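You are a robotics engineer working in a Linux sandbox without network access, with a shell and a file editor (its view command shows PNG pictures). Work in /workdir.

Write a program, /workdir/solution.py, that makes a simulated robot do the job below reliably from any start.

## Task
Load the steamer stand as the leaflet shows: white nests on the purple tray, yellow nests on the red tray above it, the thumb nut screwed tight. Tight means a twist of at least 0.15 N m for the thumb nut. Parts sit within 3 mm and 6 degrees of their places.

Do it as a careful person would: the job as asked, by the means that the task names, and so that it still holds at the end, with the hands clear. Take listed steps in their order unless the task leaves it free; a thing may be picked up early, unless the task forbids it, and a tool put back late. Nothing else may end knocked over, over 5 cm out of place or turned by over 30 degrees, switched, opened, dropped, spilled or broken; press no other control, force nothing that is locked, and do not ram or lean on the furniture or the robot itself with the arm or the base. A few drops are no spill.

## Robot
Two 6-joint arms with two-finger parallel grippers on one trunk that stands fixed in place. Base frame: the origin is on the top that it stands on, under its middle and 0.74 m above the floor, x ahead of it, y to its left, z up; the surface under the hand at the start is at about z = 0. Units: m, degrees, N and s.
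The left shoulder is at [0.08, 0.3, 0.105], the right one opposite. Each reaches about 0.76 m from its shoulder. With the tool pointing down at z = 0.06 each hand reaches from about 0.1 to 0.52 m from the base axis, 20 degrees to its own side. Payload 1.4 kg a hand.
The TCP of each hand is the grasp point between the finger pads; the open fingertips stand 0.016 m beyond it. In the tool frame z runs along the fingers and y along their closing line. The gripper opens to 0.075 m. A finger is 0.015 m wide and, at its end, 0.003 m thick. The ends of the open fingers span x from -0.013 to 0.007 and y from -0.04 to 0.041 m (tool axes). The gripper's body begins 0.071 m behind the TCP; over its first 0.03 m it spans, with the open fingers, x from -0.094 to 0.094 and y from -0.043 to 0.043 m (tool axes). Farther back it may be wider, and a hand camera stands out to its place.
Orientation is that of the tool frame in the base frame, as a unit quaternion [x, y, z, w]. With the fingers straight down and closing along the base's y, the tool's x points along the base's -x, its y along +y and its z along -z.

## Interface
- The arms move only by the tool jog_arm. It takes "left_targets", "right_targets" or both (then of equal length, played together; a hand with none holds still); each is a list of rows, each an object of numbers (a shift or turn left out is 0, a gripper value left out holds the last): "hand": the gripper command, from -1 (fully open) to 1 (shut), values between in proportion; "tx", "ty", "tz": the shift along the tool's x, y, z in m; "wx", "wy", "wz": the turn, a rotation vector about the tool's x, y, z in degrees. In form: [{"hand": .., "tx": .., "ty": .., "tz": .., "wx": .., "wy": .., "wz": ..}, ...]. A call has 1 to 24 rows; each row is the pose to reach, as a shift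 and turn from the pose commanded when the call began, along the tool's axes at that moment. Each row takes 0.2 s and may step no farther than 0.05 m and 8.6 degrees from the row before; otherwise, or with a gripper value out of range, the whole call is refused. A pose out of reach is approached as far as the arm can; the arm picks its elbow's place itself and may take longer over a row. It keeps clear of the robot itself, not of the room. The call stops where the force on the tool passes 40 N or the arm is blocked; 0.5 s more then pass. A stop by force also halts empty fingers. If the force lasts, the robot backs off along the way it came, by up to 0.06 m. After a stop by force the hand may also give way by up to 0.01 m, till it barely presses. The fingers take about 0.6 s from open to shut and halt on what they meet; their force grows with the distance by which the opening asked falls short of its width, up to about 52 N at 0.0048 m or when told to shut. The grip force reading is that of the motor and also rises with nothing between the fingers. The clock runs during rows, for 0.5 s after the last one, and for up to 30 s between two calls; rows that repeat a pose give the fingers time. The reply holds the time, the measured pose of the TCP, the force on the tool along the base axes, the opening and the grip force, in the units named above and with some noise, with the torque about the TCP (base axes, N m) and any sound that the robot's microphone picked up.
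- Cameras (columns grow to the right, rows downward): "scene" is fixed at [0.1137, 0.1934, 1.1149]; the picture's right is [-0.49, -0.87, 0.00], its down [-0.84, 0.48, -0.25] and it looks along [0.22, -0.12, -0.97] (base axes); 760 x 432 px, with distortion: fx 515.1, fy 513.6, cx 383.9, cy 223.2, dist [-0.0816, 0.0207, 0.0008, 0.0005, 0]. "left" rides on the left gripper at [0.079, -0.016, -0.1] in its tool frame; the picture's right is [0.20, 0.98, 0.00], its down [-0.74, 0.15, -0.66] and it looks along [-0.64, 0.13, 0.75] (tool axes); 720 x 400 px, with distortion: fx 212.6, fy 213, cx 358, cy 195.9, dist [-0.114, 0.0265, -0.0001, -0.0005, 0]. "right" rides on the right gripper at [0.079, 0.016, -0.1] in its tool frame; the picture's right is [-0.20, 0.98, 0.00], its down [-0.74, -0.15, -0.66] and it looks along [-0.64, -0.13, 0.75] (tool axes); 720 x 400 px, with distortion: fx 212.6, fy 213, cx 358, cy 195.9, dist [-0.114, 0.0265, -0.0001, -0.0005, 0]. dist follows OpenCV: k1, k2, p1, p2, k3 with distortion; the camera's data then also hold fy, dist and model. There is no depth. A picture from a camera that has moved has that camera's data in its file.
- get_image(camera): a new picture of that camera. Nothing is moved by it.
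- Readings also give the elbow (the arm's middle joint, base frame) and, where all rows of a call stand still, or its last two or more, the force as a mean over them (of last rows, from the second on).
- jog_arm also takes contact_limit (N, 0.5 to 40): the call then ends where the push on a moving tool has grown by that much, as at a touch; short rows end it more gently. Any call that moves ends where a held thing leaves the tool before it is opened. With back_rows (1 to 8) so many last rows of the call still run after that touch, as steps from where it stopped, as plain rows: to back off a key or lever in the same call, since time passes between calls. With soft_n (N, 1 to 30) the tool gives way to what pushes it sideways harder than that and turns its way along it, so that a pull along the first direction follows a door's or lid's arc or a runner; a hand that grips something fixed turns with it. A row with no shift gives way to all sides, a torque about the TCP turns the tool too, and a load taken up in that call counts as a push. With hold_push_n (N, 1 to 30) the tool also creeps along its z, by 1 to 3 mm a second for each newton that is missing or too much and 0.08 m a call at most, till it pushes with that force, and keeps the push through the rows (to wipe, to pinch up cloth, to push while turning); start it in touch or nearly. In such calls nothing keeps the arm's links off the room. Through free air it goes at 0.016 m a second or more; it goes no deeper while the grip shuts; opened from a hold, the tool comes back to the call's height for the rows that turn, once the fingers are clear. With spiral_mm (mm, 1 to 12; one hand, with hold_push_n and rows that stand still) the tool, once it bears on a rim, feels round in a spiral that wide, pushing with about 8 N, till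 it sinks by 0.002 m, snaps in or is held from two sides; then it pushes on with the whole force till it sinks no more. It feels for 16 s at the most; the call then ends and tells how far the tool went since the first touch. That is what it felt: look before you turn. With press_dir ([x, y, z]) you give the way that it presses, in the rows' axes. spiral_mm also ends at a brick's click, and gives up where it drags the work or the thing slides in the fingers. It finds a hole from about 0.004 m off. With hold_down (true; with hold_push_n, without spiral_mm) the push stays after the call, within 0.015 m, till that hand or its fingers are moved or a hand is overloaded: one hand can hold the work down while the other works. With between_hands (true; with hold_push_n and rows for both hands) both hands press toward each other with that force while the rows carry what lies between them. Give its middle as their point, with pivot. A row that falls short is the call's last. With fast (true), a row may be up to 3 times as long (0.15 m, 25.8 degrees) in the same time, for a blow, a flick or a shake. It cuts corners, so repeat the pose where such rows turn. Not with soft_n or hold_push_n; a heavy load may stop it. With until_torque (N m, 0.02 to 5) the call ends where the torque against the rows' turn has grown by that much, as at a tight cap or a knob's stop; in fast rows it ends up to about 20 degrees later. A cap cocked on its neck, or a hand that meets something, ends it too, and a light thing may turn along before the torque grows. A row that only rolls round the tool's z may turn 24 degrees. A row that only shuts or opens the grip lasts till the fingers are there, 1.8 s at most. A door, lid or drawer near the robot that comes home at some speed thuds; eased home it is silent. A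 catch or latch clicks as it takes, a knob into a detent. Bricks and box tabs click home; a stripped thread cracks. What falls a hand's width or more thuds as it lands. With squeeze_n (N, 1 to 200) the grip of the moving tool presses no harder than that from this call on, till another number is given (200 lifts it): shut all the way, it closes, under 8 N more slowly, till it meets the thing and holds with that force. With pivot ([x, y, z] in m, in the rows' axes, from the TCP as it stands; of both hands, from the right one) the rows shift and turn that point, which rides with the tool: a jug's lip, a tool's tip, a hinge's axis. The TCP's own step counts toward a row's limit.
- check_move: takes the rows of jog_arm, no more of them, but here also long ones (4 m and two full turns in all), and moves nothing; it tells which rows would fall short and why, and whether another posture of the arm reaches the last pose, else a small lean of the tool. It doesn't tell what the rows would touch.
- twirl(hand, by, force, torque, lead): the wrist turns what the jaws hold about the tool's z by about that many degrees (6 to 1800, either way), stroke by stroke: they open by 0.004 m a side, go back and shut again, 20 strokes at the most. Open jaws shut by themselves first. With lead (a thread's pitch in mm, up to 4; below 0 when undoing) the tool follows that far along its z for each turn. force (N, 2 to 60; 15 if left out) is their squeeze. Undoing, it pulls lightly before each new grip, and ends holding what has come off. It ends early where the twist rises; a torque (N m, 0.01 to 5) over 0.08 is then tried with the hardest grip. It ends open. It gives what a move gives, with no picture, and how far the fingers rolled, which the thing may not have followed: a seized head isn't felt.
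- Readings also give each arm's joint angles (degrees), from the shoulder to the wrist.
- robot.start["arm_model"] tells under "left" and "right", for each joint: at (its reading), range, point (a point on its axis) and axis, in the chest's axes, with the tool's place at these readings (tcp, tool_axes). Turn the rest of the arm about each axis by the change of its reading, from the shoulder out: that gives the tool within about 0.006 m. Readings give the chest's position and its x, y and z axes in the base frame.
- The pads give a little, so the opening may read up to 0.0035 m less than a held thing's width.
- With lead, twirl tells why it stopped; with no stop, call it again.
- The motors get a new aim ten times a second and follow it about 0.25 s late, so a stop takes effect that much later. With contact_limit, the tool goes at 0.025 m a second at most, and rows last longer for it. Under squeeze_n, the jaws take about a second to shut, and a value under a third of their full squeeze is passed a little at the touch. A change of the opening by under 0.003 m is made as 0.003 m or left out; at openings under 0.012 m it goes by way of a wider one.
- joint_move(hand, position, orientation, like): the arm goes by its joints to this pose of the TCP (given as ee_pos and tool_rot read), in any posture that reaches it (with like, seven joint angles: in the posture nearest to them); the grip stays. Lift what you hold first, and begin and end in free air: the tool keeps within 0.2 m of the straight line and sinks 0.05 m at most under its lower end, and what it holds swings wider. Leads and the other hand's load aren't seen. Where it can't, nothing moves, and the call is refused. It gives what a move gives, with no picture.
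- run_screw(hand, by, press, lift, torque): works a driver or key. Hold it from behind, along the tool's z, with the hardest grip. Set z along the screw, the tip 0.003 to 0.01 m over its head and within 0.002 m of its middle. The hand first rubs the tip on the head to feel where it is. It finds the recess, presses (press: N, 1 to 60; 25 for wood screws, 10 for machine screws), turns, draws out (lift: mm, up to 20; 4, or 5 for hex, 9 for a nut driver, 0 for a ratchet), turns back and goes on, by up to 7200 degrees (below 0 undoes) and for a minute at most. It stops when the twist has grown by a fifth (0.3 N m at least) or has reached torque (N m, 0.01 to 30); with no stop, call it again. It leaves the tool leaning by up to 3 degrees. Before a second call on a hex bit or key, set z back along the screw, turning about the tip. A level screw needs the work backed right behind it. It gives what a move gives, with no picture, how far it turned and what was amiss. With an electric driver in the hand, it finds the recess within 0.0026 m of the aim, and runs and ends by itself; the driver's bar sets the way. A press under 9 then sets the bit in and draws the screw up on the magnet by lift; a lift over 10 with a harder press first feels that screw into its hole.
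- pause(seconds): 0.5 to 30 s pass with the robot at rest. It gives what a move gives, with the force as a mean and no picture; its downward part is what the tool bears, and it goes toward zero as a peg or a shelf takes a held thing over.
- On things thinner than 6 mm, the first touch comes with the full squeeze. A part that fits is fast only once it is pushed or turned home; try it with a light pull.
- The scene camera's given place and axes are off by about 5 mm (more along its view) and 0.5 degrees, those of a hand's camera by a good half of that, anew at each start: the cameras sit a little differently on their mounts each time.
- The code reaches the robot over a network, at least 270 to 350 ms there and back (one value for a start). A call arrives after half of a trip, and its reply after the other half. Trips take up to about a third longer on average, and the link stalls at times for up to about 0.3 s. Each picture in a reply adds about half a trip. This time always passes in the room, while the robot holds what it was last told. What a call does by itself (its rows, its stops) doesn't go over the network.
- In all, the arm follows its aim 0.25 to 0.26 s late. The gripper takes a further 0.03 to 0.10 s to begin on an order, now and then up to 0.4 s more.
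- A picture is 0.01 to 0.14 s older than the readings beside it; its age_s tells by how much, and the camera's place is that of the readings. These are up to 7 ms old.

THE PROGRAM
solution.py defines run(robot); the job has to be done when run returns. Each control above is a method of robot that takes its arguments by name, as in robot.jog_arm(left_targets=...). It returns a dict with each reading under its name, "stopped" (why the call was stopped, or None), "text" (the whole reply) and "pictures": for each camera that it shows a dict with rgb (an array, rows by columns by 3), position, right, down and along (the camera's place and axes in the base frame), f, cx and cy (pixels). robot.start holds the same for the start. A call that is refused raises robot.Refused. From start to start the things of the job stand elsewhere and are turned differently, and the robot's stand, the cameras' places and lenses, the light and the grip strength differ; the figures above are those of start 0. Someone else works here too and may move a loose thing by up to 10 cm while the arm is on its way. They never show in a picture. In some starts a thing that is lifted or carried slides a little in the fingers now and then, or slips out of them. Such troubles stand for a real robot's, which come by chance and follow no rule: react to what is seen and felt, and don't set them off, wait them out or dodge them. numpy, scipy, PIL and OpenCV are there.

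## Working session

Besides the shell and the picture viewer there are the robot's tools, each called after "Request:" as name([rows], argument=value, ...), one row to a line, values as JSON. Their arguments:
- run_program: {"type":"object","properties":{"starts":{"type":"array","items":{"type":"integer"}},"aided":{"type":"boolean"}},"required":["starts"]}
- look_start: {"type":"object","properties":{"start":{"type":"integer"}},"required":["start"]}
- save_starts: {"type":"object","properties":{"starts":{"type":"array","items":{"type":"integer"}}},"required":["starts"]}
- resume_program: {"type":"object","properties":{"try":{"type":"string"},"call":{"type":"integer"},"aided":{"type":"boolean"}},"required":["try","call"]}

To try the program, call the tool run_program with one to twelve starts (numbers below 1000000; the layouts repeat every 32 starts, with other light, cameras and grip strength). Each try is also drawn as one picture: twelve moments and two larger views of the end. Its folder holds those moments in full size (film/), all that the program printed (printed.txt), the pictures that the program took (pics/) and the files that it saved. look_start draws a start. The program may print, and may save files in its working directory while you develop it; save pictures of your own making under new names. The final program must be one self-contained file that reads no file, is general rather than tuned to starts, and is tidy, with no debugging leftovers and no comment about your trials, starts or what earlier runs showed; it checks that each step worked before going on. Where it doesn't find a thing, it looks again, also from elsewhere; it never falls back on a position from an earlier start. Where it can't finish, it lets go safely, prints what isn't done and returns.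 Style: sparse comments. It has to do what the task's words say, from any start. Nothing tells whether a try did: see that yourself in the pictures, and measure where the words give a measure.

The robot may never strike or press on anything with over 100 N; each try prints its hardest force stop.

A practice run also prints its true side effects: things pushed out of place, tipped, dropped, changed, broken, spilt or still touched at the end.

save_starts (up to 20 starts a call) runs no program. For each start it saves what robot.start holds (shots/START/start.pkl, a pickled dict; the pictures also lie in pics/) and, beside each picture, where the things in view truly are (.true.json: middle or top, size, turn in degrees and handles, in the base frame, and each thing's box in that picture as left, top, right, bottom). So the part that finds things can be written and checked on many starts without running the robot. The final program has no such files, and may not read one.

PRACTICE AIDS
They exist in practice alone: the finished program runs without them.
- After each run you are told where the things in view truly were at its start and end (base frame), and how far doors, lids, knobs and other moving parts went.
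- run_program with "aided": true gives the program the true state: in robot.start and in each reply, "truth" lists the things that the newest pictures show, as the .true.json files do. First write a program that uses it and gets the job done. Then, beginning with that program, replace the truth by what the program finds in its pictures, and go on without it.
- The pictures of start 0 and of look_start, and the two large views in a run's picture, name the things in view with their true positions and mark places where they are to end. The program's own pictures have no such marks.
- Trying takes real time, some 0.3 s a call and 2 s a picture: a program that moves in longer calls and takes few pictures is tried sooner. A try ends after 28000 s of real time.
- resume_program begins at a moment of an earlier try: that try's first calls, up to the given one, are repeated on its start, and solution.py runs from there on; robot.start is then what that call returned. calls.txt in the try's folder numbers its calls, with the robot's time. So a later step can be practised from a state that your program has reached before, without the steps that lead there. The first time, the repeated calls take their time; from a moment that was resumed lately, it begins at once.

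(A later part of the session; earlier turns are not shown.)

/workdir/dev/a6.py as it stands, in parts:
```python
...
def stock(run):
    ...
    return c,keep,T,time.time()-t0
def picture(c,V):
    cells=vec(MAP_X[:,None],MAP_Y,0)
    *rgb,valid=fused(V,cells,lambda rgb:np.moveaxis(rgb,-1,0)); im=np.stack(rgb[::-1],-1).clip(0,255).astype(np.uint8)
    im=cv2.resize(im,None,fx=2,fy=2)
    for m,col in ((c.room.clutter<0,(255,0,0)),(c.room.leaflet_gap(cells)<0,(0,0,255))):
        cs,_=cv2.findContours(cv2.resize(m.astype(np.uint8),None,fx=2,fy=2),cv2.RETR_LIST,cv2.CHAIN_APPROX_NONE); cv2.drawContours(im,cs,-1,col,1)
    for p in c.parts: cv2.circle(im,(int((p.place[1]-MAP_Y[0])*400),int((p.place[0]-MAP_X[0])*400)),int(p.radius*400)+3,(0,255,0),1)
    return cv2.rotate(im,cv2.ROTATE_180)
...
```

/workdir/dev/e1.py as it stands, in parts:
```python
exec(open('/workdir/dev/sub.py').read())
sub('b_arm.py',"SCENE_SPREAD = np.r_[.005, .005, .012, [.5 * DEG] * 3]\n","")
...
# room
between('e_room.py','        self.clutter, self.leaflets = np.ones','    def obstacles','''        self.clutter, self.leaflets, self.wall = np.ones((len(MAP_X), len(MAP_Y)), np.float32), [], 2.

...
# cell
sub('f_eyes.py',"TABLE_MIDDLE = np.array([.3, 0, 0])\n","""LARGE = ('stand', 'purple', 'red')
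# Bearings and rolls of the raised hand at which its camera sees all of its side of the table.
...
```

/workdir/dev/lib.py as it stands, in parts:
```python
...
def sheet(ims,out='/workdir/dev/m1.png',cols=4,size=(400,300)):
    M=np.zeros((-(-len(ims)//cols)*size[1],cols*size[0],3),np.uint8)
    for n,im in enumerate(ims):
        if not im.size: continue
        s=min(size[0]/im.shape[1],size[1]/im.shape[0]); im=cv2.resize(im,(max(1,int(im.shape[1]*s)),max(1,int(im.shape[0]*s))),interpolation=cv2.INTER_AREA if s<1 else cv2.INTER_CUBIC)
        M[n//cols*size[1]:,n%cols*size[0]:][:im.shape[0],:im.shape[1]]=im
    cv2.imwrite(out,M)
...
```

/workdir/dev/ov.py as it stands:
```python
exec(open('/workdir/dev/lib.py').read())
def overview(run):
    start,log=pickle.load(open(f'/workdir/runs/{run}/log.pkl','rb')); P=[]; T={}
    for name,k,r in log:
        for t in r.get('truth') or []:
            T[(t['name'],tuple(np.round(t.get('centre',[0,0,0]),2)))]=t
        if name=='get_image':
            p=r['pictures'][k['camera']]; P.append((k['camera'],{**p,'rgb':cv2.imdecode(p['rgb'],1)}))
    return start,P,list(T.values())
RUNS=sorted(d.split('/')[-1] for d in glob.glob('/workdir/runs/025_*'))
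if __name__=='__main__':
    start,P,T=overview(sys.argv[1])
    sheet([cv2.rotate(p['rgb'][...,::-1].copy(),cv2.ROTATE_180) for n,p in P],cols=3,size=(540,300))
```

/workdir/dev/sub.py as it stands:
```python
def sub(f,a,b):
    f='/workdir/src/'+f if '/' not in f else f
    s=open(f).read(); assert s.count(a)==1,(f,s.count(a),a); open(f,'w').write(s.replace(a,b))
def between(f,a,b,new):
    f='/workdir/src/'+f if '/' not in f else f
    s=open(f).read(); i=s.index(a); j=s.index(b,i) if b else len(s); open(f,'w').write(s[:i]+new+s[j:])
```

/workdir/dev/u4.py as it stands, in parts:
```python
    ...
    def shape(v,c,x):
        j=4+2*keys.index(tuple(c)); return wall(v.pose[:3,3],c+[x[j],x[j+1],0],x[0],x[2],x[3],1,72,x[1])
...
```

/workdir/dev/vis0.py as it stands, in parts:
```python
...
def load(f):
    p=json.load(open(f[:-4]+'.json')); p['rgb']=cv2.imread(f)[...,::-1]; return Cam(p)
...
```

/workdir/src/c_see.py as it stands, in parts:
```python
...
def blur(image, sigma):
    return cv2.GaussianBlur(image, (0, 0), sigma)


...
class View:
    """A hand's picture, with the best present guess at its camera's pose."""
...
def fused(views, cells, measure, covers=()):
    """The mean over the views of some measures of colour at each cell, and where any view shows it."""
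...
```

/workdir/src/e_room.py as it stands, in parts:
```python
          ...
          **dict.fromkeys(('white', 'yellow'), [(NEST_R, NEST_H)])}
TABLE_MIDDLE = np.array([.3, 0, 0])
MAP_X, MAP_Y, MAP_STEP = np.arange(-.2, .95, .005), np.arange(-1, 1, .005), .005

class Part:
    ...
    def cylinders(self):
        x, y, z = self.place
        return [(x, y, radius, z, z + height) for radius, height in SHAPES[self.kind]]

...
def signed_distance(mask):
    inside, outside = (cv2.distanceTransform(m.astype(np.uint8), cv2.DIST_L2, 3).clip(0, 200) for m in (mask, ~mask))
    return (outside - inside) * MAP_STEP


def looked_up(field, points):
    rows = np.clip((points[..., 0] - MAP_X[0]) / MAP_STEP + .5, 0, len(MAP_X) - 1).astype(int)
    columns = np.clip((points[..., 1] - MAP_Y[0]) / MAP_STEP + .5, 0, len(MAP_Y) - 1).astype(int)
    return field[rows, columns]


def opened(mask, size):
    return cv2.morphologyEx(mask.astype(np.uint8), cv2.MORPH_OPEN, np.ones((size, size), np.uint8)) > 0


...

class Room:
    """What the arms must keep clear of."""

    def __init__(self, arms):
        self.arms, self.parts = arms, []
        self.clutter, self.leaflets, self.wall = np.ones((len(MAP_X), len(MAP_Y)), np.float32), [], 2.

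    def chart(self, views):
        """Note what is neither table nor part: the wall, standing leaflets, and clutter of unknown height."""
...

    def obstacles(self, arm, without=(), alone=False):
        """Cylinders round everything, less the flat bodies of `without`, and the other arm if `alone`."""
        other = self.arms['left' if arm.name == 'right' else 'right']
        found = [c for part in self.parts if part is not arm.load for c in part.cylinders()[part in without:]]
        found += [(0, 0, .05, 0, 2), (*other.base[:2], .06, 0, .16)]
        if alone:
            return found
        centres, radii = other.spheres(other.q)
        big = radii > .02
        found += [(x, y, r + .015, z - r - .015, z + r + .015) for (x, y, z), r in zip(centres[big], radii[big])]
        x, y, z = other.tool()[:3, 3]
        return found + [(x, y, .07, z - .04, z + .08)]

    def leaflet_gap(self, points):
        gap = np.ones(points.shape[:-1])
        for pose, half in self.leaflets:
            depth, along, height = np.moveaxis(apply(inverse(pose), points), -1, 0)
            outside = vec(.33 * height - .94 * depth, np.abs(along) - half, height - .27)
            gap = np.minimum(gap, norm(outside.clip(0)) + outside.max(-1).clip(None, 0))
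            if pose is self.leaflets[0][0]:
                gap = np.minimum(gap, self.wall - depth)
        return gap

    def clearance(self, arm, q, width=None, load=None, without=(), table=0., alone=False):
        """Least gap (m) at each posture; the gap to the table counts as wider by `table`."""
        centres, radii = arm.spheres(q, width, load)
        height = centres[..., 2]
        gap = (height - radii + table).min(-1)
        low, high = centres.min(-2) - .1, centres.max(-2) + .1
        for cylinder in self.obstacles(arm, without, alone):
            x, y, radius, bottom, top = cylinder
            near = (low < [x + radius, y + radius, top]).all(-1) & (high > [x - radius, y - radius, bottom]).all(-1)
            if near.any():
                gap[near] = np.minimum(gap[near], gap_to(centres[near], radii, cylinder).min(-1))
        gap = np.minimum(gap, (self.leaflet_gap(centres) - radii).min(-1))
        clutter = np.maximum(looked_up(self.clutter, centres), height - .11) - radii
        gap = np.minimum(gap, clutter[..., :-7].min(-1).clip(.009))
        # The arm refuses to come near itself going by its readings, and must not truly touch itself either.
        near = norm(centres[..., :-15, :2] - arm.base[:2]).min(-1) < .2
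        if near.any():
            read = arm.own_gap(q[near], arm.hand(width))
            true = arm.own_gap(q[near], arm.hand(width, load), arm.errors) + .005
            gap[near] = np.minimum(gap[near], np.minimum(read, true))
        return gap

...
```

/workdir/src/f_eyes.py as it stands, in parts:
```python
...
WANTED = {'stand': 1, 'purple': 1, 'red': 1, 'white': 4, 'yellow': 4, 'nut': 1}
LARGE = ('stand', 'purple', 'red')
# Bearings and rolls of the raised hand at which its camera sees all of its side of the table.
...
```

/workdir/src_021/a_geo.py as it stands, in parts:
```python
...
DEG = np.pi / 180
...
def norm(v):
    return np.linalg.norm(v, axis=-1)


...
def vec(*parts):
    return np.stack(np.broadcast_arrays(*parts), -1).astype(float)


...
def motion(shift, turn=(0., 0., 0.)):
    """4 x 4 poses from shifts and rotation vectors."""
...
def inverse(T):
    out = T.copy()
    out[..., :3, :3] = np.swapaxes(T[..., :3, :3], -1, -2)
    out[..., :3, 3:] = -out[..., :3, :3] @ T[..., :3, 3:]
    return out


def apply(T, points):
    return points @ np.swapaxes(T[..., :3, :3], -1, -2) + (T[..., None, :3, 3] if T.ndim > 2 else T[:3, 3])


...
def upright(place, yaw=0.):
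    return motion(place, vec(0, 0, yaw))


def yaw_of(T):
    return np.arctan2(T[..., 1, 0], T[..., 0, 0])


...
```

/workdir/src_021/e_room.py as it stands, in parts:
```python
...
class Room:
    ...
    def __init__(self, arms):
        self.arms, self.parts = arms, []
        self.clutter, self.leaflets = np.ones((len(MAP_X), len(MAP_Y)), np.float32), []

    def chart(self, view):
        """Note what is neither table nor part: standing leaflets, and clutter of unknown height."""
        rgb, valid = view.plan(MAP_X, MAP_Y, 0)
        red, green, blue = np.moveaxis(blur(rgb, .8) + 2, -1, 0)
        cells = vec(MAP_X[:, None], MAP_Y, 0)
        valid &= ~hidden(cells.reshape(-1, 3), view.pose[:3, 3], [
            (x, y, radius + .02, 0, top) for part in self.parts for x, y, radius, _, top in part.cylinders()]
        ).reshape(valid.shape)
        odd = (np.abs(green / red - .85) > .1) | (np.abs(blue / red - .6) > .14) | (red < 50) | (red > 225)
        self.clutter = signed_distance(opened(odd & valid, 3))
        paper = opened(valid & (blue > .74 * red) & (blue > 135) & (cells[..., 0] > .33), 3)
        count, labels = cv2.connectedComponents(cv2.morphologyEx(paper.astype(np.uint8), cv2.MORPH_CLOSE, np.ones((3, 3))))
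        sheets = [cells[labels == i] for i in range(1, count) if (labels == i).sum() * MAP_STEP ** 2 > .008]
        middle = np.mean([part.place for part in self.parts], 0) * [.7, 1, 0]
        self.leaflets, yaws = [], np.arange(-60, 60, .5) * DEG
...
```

View /workdir/dev/m1.png

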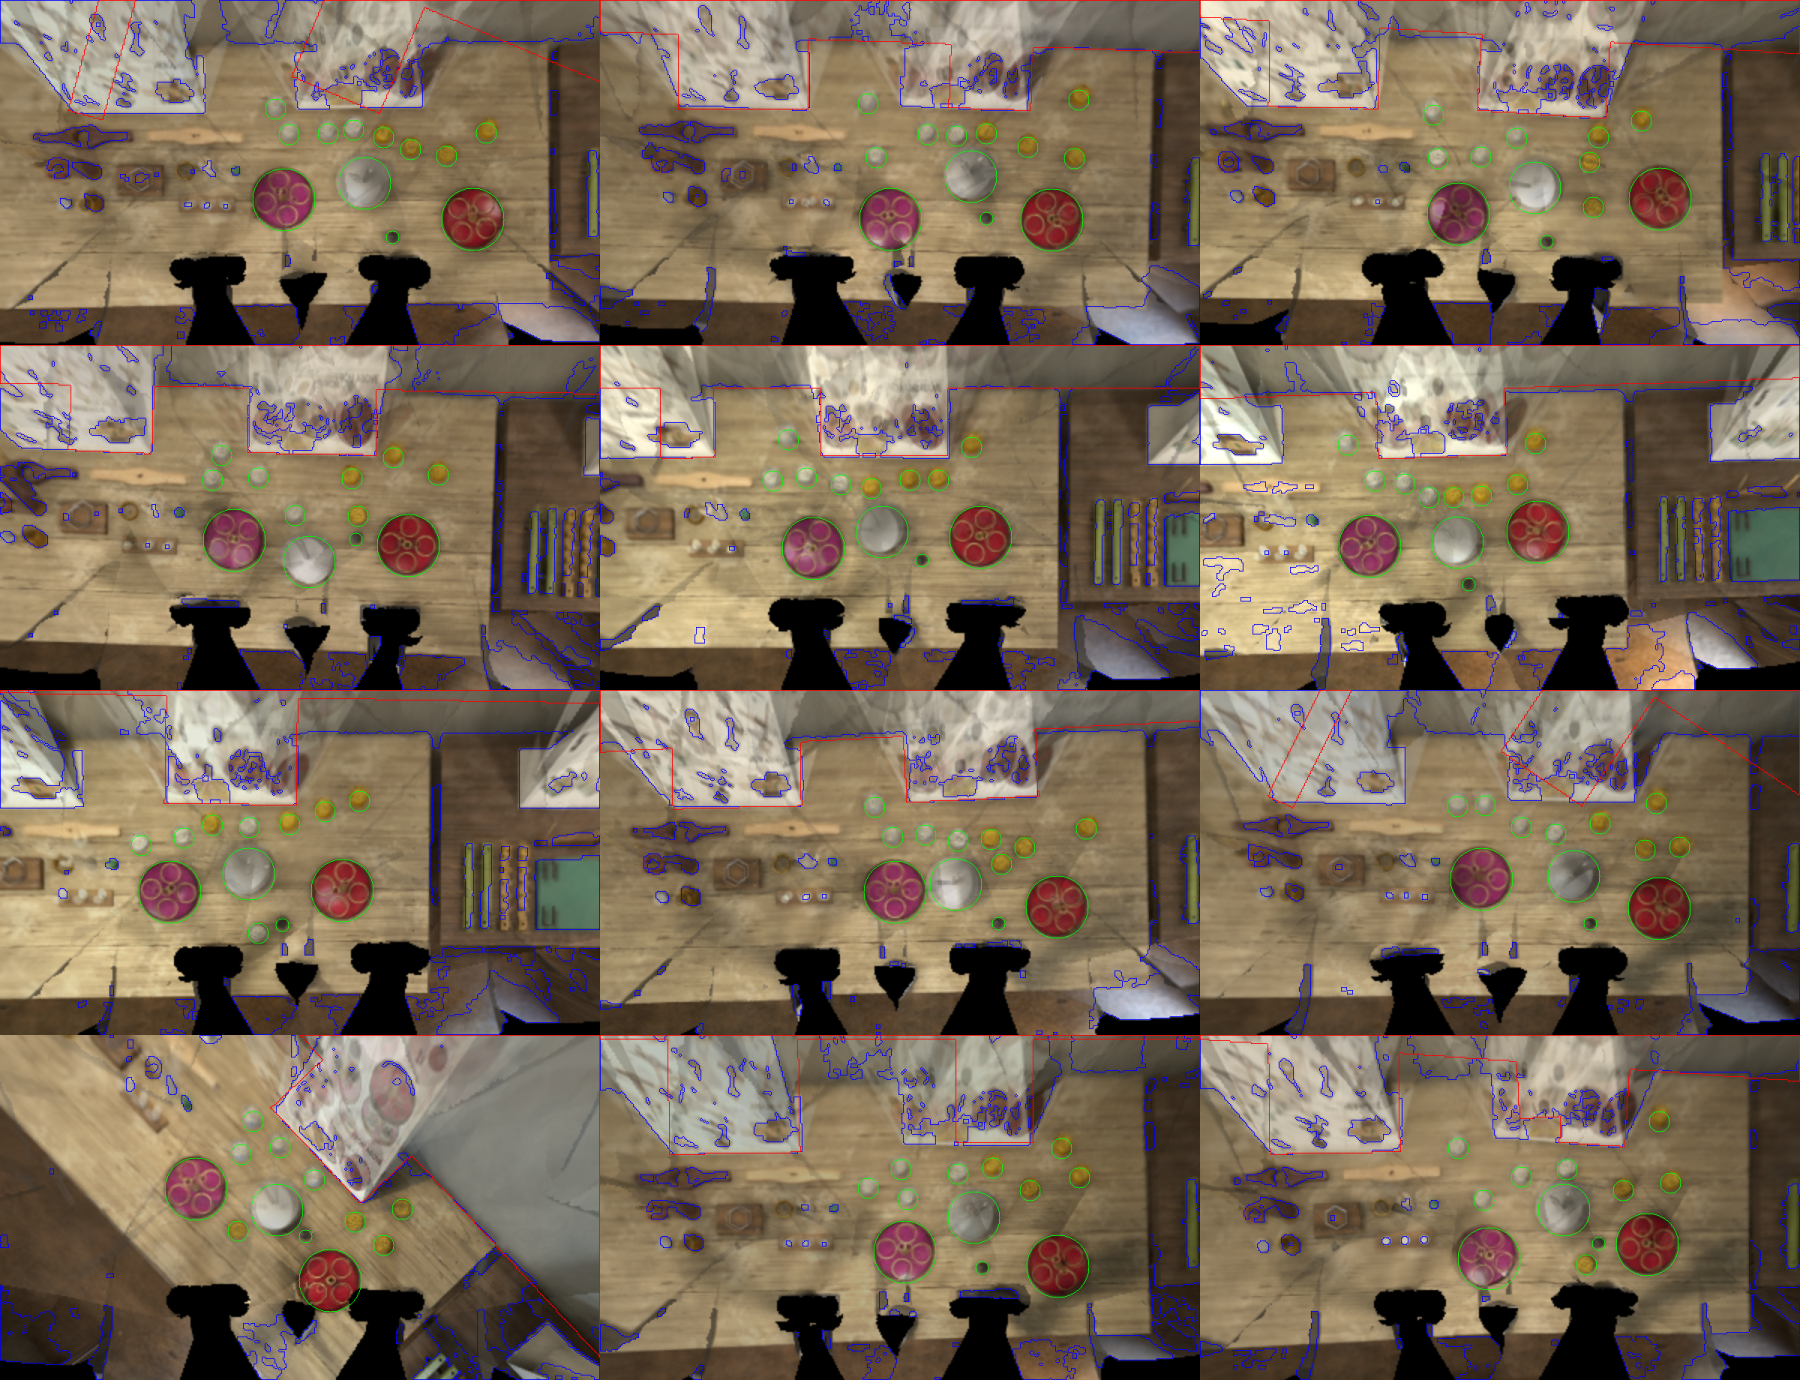

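```bash
cd /workdir && cat > dev/a7.py <<'E'
__name__='x'; exec(open('/workdir/dev/a6.py').read())
out=[]
for run in RUNS:
    c,V,T,dt=stock(run); 
    for v in V: v.arm=None
    out.append((run,[v.__dict__ for v in V],[(p.kind,p.pose) for p in c.parts],T))
pickle.dump(out,open('dev/stocks.pkl','wb'))
E
python dev/a7.py; cat > dev/a8.py <<'E'
exec(open('/workdir/dev/lib.py').read())
def stocks():
    for run,V,P,T in pickle.load(open('/workdir/dev/stocks.pkl','rb')):
        W=[]
        for d in V: v=View.__new__(View); v.__dict__=d; W.append(v)
        yield run,W,[Part(k,p) for k,p in P],T
if sys.argv[0].endswith('a8.py'):
  ims=[]
  for run,V,P,T in stocks():
    peg=[t for t in T if t['name']=='plunger peg'][0]['centre']
    cells=vec(peg[0]+np.arange(.17,-.17,-.002)[:,None],peg[1]+np.arange(.17,-.17,-.002),0)
    def measure(rgb):
        r,g,b=np.moveaxis(blur(rgb,1.5)+2,-1,0)
        return b,g,r,np.hypot((g/r-.85)/.1,(b/r-.63)/.12).clip(0,1.5)/1.5*255
    b,g,r,o,valid=fused(V,cells,measure)
    ims.append(np.hstack([np.dstack([b,g,r]),np.dstack([o,o,o])]).clip(0,255).astype(np.uint8))
  sheet(ims,cols=4,size=(440,220))
E
python dev/a8.py
```

```text
(no output)
```

View /workdir/dev/m1.png

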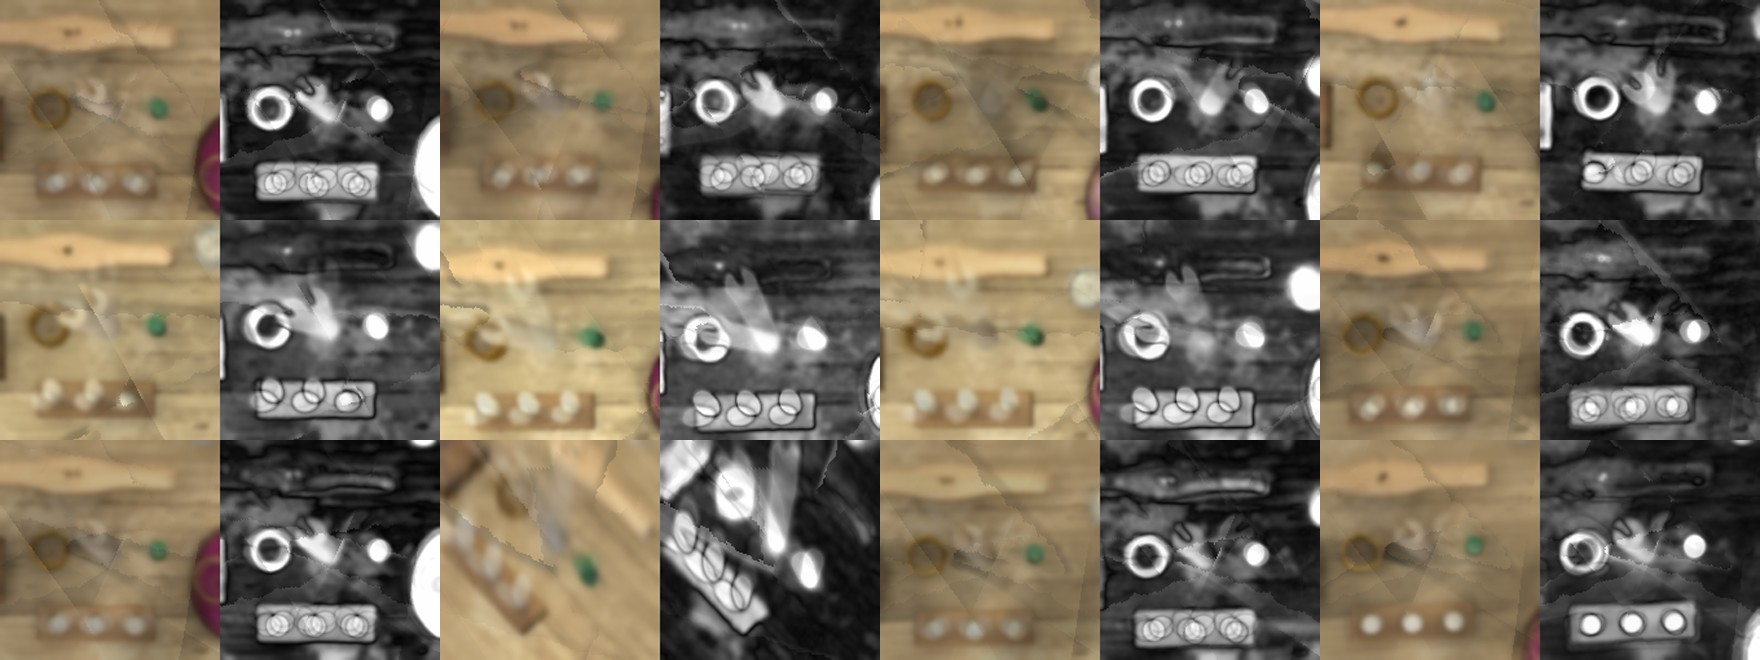

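```bash
cd /workdir && cat > dev/e2.py <<'E'
exec(open('/workdir/dev/sub.py').read())
between('e_room.py','def opened(','class Room:','''def leaflet_feet(paper):
    """Poses of the middles of the long, straight edges at which table gives way to paper, the nearest first."""
    depths, sides = np.arange(.3, .75, MAP_STEP), np.arange(-1, 1, MAP_STEP)

    def steps(yaw):
        turned = looked_up(paper, apply(upright(np.zeros(3), yaw), vec(depths[:, None], sides, 0)))
        strips = cv2.blur(turned, (int(2 * LEAFLET_HALF / MAP_STEP), 3), borderType=cv2.BORDER_CONSTANT)
        return strips[4:] - strips[:-4]

    yaw = max(np.arange(-60, 60) * DEG, key=lambda yaw: steps(yaw).max())
    score, feet = steps(yaw), []
    while score.max() > .35:
        i, j = np.unravel_index(score.argmax(), score.shape)
        feet.append((depths[i + 2], sides[j]))
        score[:, np.abs(sides - sides[j]) < 1.6 * LEAFLET_HALF] = 0
    return [upright(np.zeros(3), yaw) @ motion([depth, side, 0]) for depth, side in sorted(feet)]


''')
between('e_room.py','        self.clutter, self.leaflets, self.wall','    def obstacles','''        self.clutter, self.leaflets = np.ones((len(MAP_X), len(MAP_Y)), np.float32), []

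    def chart(self, views):
        """Note what is neither table nor part: standing leaflets, and clutter of unknown height."""
        def measure(rgb):
            red, green, blue = np.moveaxis(blur(rgb, .7) + 2, -1, 0)
            odd = np.hypot((green / red - .85) / .15, (blue / red - .63) / .18) + (red < 45)
            return odd.clip(0, 1), ((blue / red - .7) / .12).clip(0, 1) * ((blue - 70) / 50).clip(0, 1)

        covers = [(x, y, r + .02, 0, top) for part in self.parts for x, y, r, _, top in part.cylinders()]
        odd, paper, valid = fused(views, vec(MAP_X[:, None], MAP_Y, 0), measure, covers)
        odd = cv2.morphologyEx((valid & (odd > .55)).astype(np.uint8), cv2.MORPH_OPEN, np.ones((3, 3)))
        self.clutter = signed_distance(cv2.morphologyEx(odd, cv2.MORPH_CLOSE, np.ones((11, 11))) > 0)
        self.leaflets = leaflet_feet(paper * valid)

''')
between('e_room.py','    def leaflet_gap','    def clearance','''    def leaflet_gap(self, points):
        """The gap to the leaflets, which lean back, and to the wall at their backs."""
        gap = np.ones(points.shape[:-1])
        for pose in self.leaflets:
            depth, along, height = np.moveaxis(apply(inverse(pose), points), -1, 0)
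            outside = vec(.33 * height - .94 * depth, np.abs(along) - LEAFLET_HALF - .005, height - .27)
            gap = np.minimum(gap, norm(outside.clip(0)) + outside.max(-1).clip(None, 0))
            gap = np.minimum(gap, LEAFLET_DEPTH - depth)
        return gap

''')
sub('e_room.py',"TABLE_MIDDLE = np.array([.3, 0, 0])\n","LEAFLET_HALF, LEAFLET_DEPTH = .21, .2\n")
sub('f_eyes.py',"LARGE = (","TABLE_MIDDLE = np.array([.3, 0, 0])\nLARGE = (")
E
python dev/e2.py; cat > dev/a9.py <<'E'
__name__='x'; exec(open('/workdir/dev/a8.py').read())
src=open('/workdir/dev/a6.py').read(); exec(src[src.index('def picture'):src.index('if sys.argv')])
ims=[]
for run,V,P,T in stocks():
    class C: pass
    c=C(); c.room=Room({}); c.parts=c.room.parts=P; t0=time.time(); c.room.chart(V)
    print(run,'%.1fs'%(time.time()-t0),[(p[:2,3].round(2).tolist(),round(float(yaw_of(p))/DEG)) for p in c.room.leaflets],[(t['centre'],t['yaw']) for t in T if 'leaflet' in t['name']])
    ims.append(picture(c,V))
sheet(ims,cols=3,size=(600,345))
E
python dev/a9.py
```

```text
025_start10 1.1s [([0.57, 0.53], 0), ([0.59, -0.2], 0)] [([0.679, -0.203, 0.133], -89.0)]
025_start110 1.0s [([0.58, 0.51], -2), ([0.58, -0.22], -2)] [([0.679, -0.205, 0.133], -90.0)]
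025_start112 1.0s [([0.57, -0.15], 0), ([0.59, 0.64], 0)] [([0.658, -0.135, 0.133], -93.0)]
025_start120 1.0s [([0.59, 0.72], -3), ([0.58, -0.04], -3)] [([0.682, -0.02, 0.133], -90.0)]
025_start147 1.1s [([0.57, 0.78], -1), ([0.55, -1.01], -1), ([0.57, 0.05], -1)] [([0.663, 0.042, 0.133], -91.0)]
025_start150 1.0s [([0.57, -0.91], 2), ([0.57, 0.19], 2), ([0.55, 0.81], 2)] [([0.675, 0.176, 0.133], -89.0)]
025_start153 1.0s [([0.56, -0.94], 0), ([0.56, 0.8], 0), ([0.57, 0.23], 0)] [([0.666, 0.219, 0.133], -92.0)]
025_start23 1.0s [([0.58, -0.25], 3), ([0.55, 0.53], 3)] [([0.671, -0.255, 0.133], -88.0)]
025_start28 1.0s [([0.57, 0.53], -1), ([0.58, -0.24], -1)] [([0.676, -0.243, 0.133], -91.0)]
025_start4 1.0s [([0.54, -0.06], -47), ([0.36, -0.57], -47)] [([0.602, -0.122, 0.133], -135.0)]
025_start5 1.1s [([0.55, 0.53], 1), ([0.58, -0.22], 1)] [([0.671, -0.239, 0.133], -92.0)]
025_start6 1.0s [([0.55, 0.59], -4), ([0.59, -0.2], -4)] [([0.666, -0.211, 0.133], -95.0)]
```

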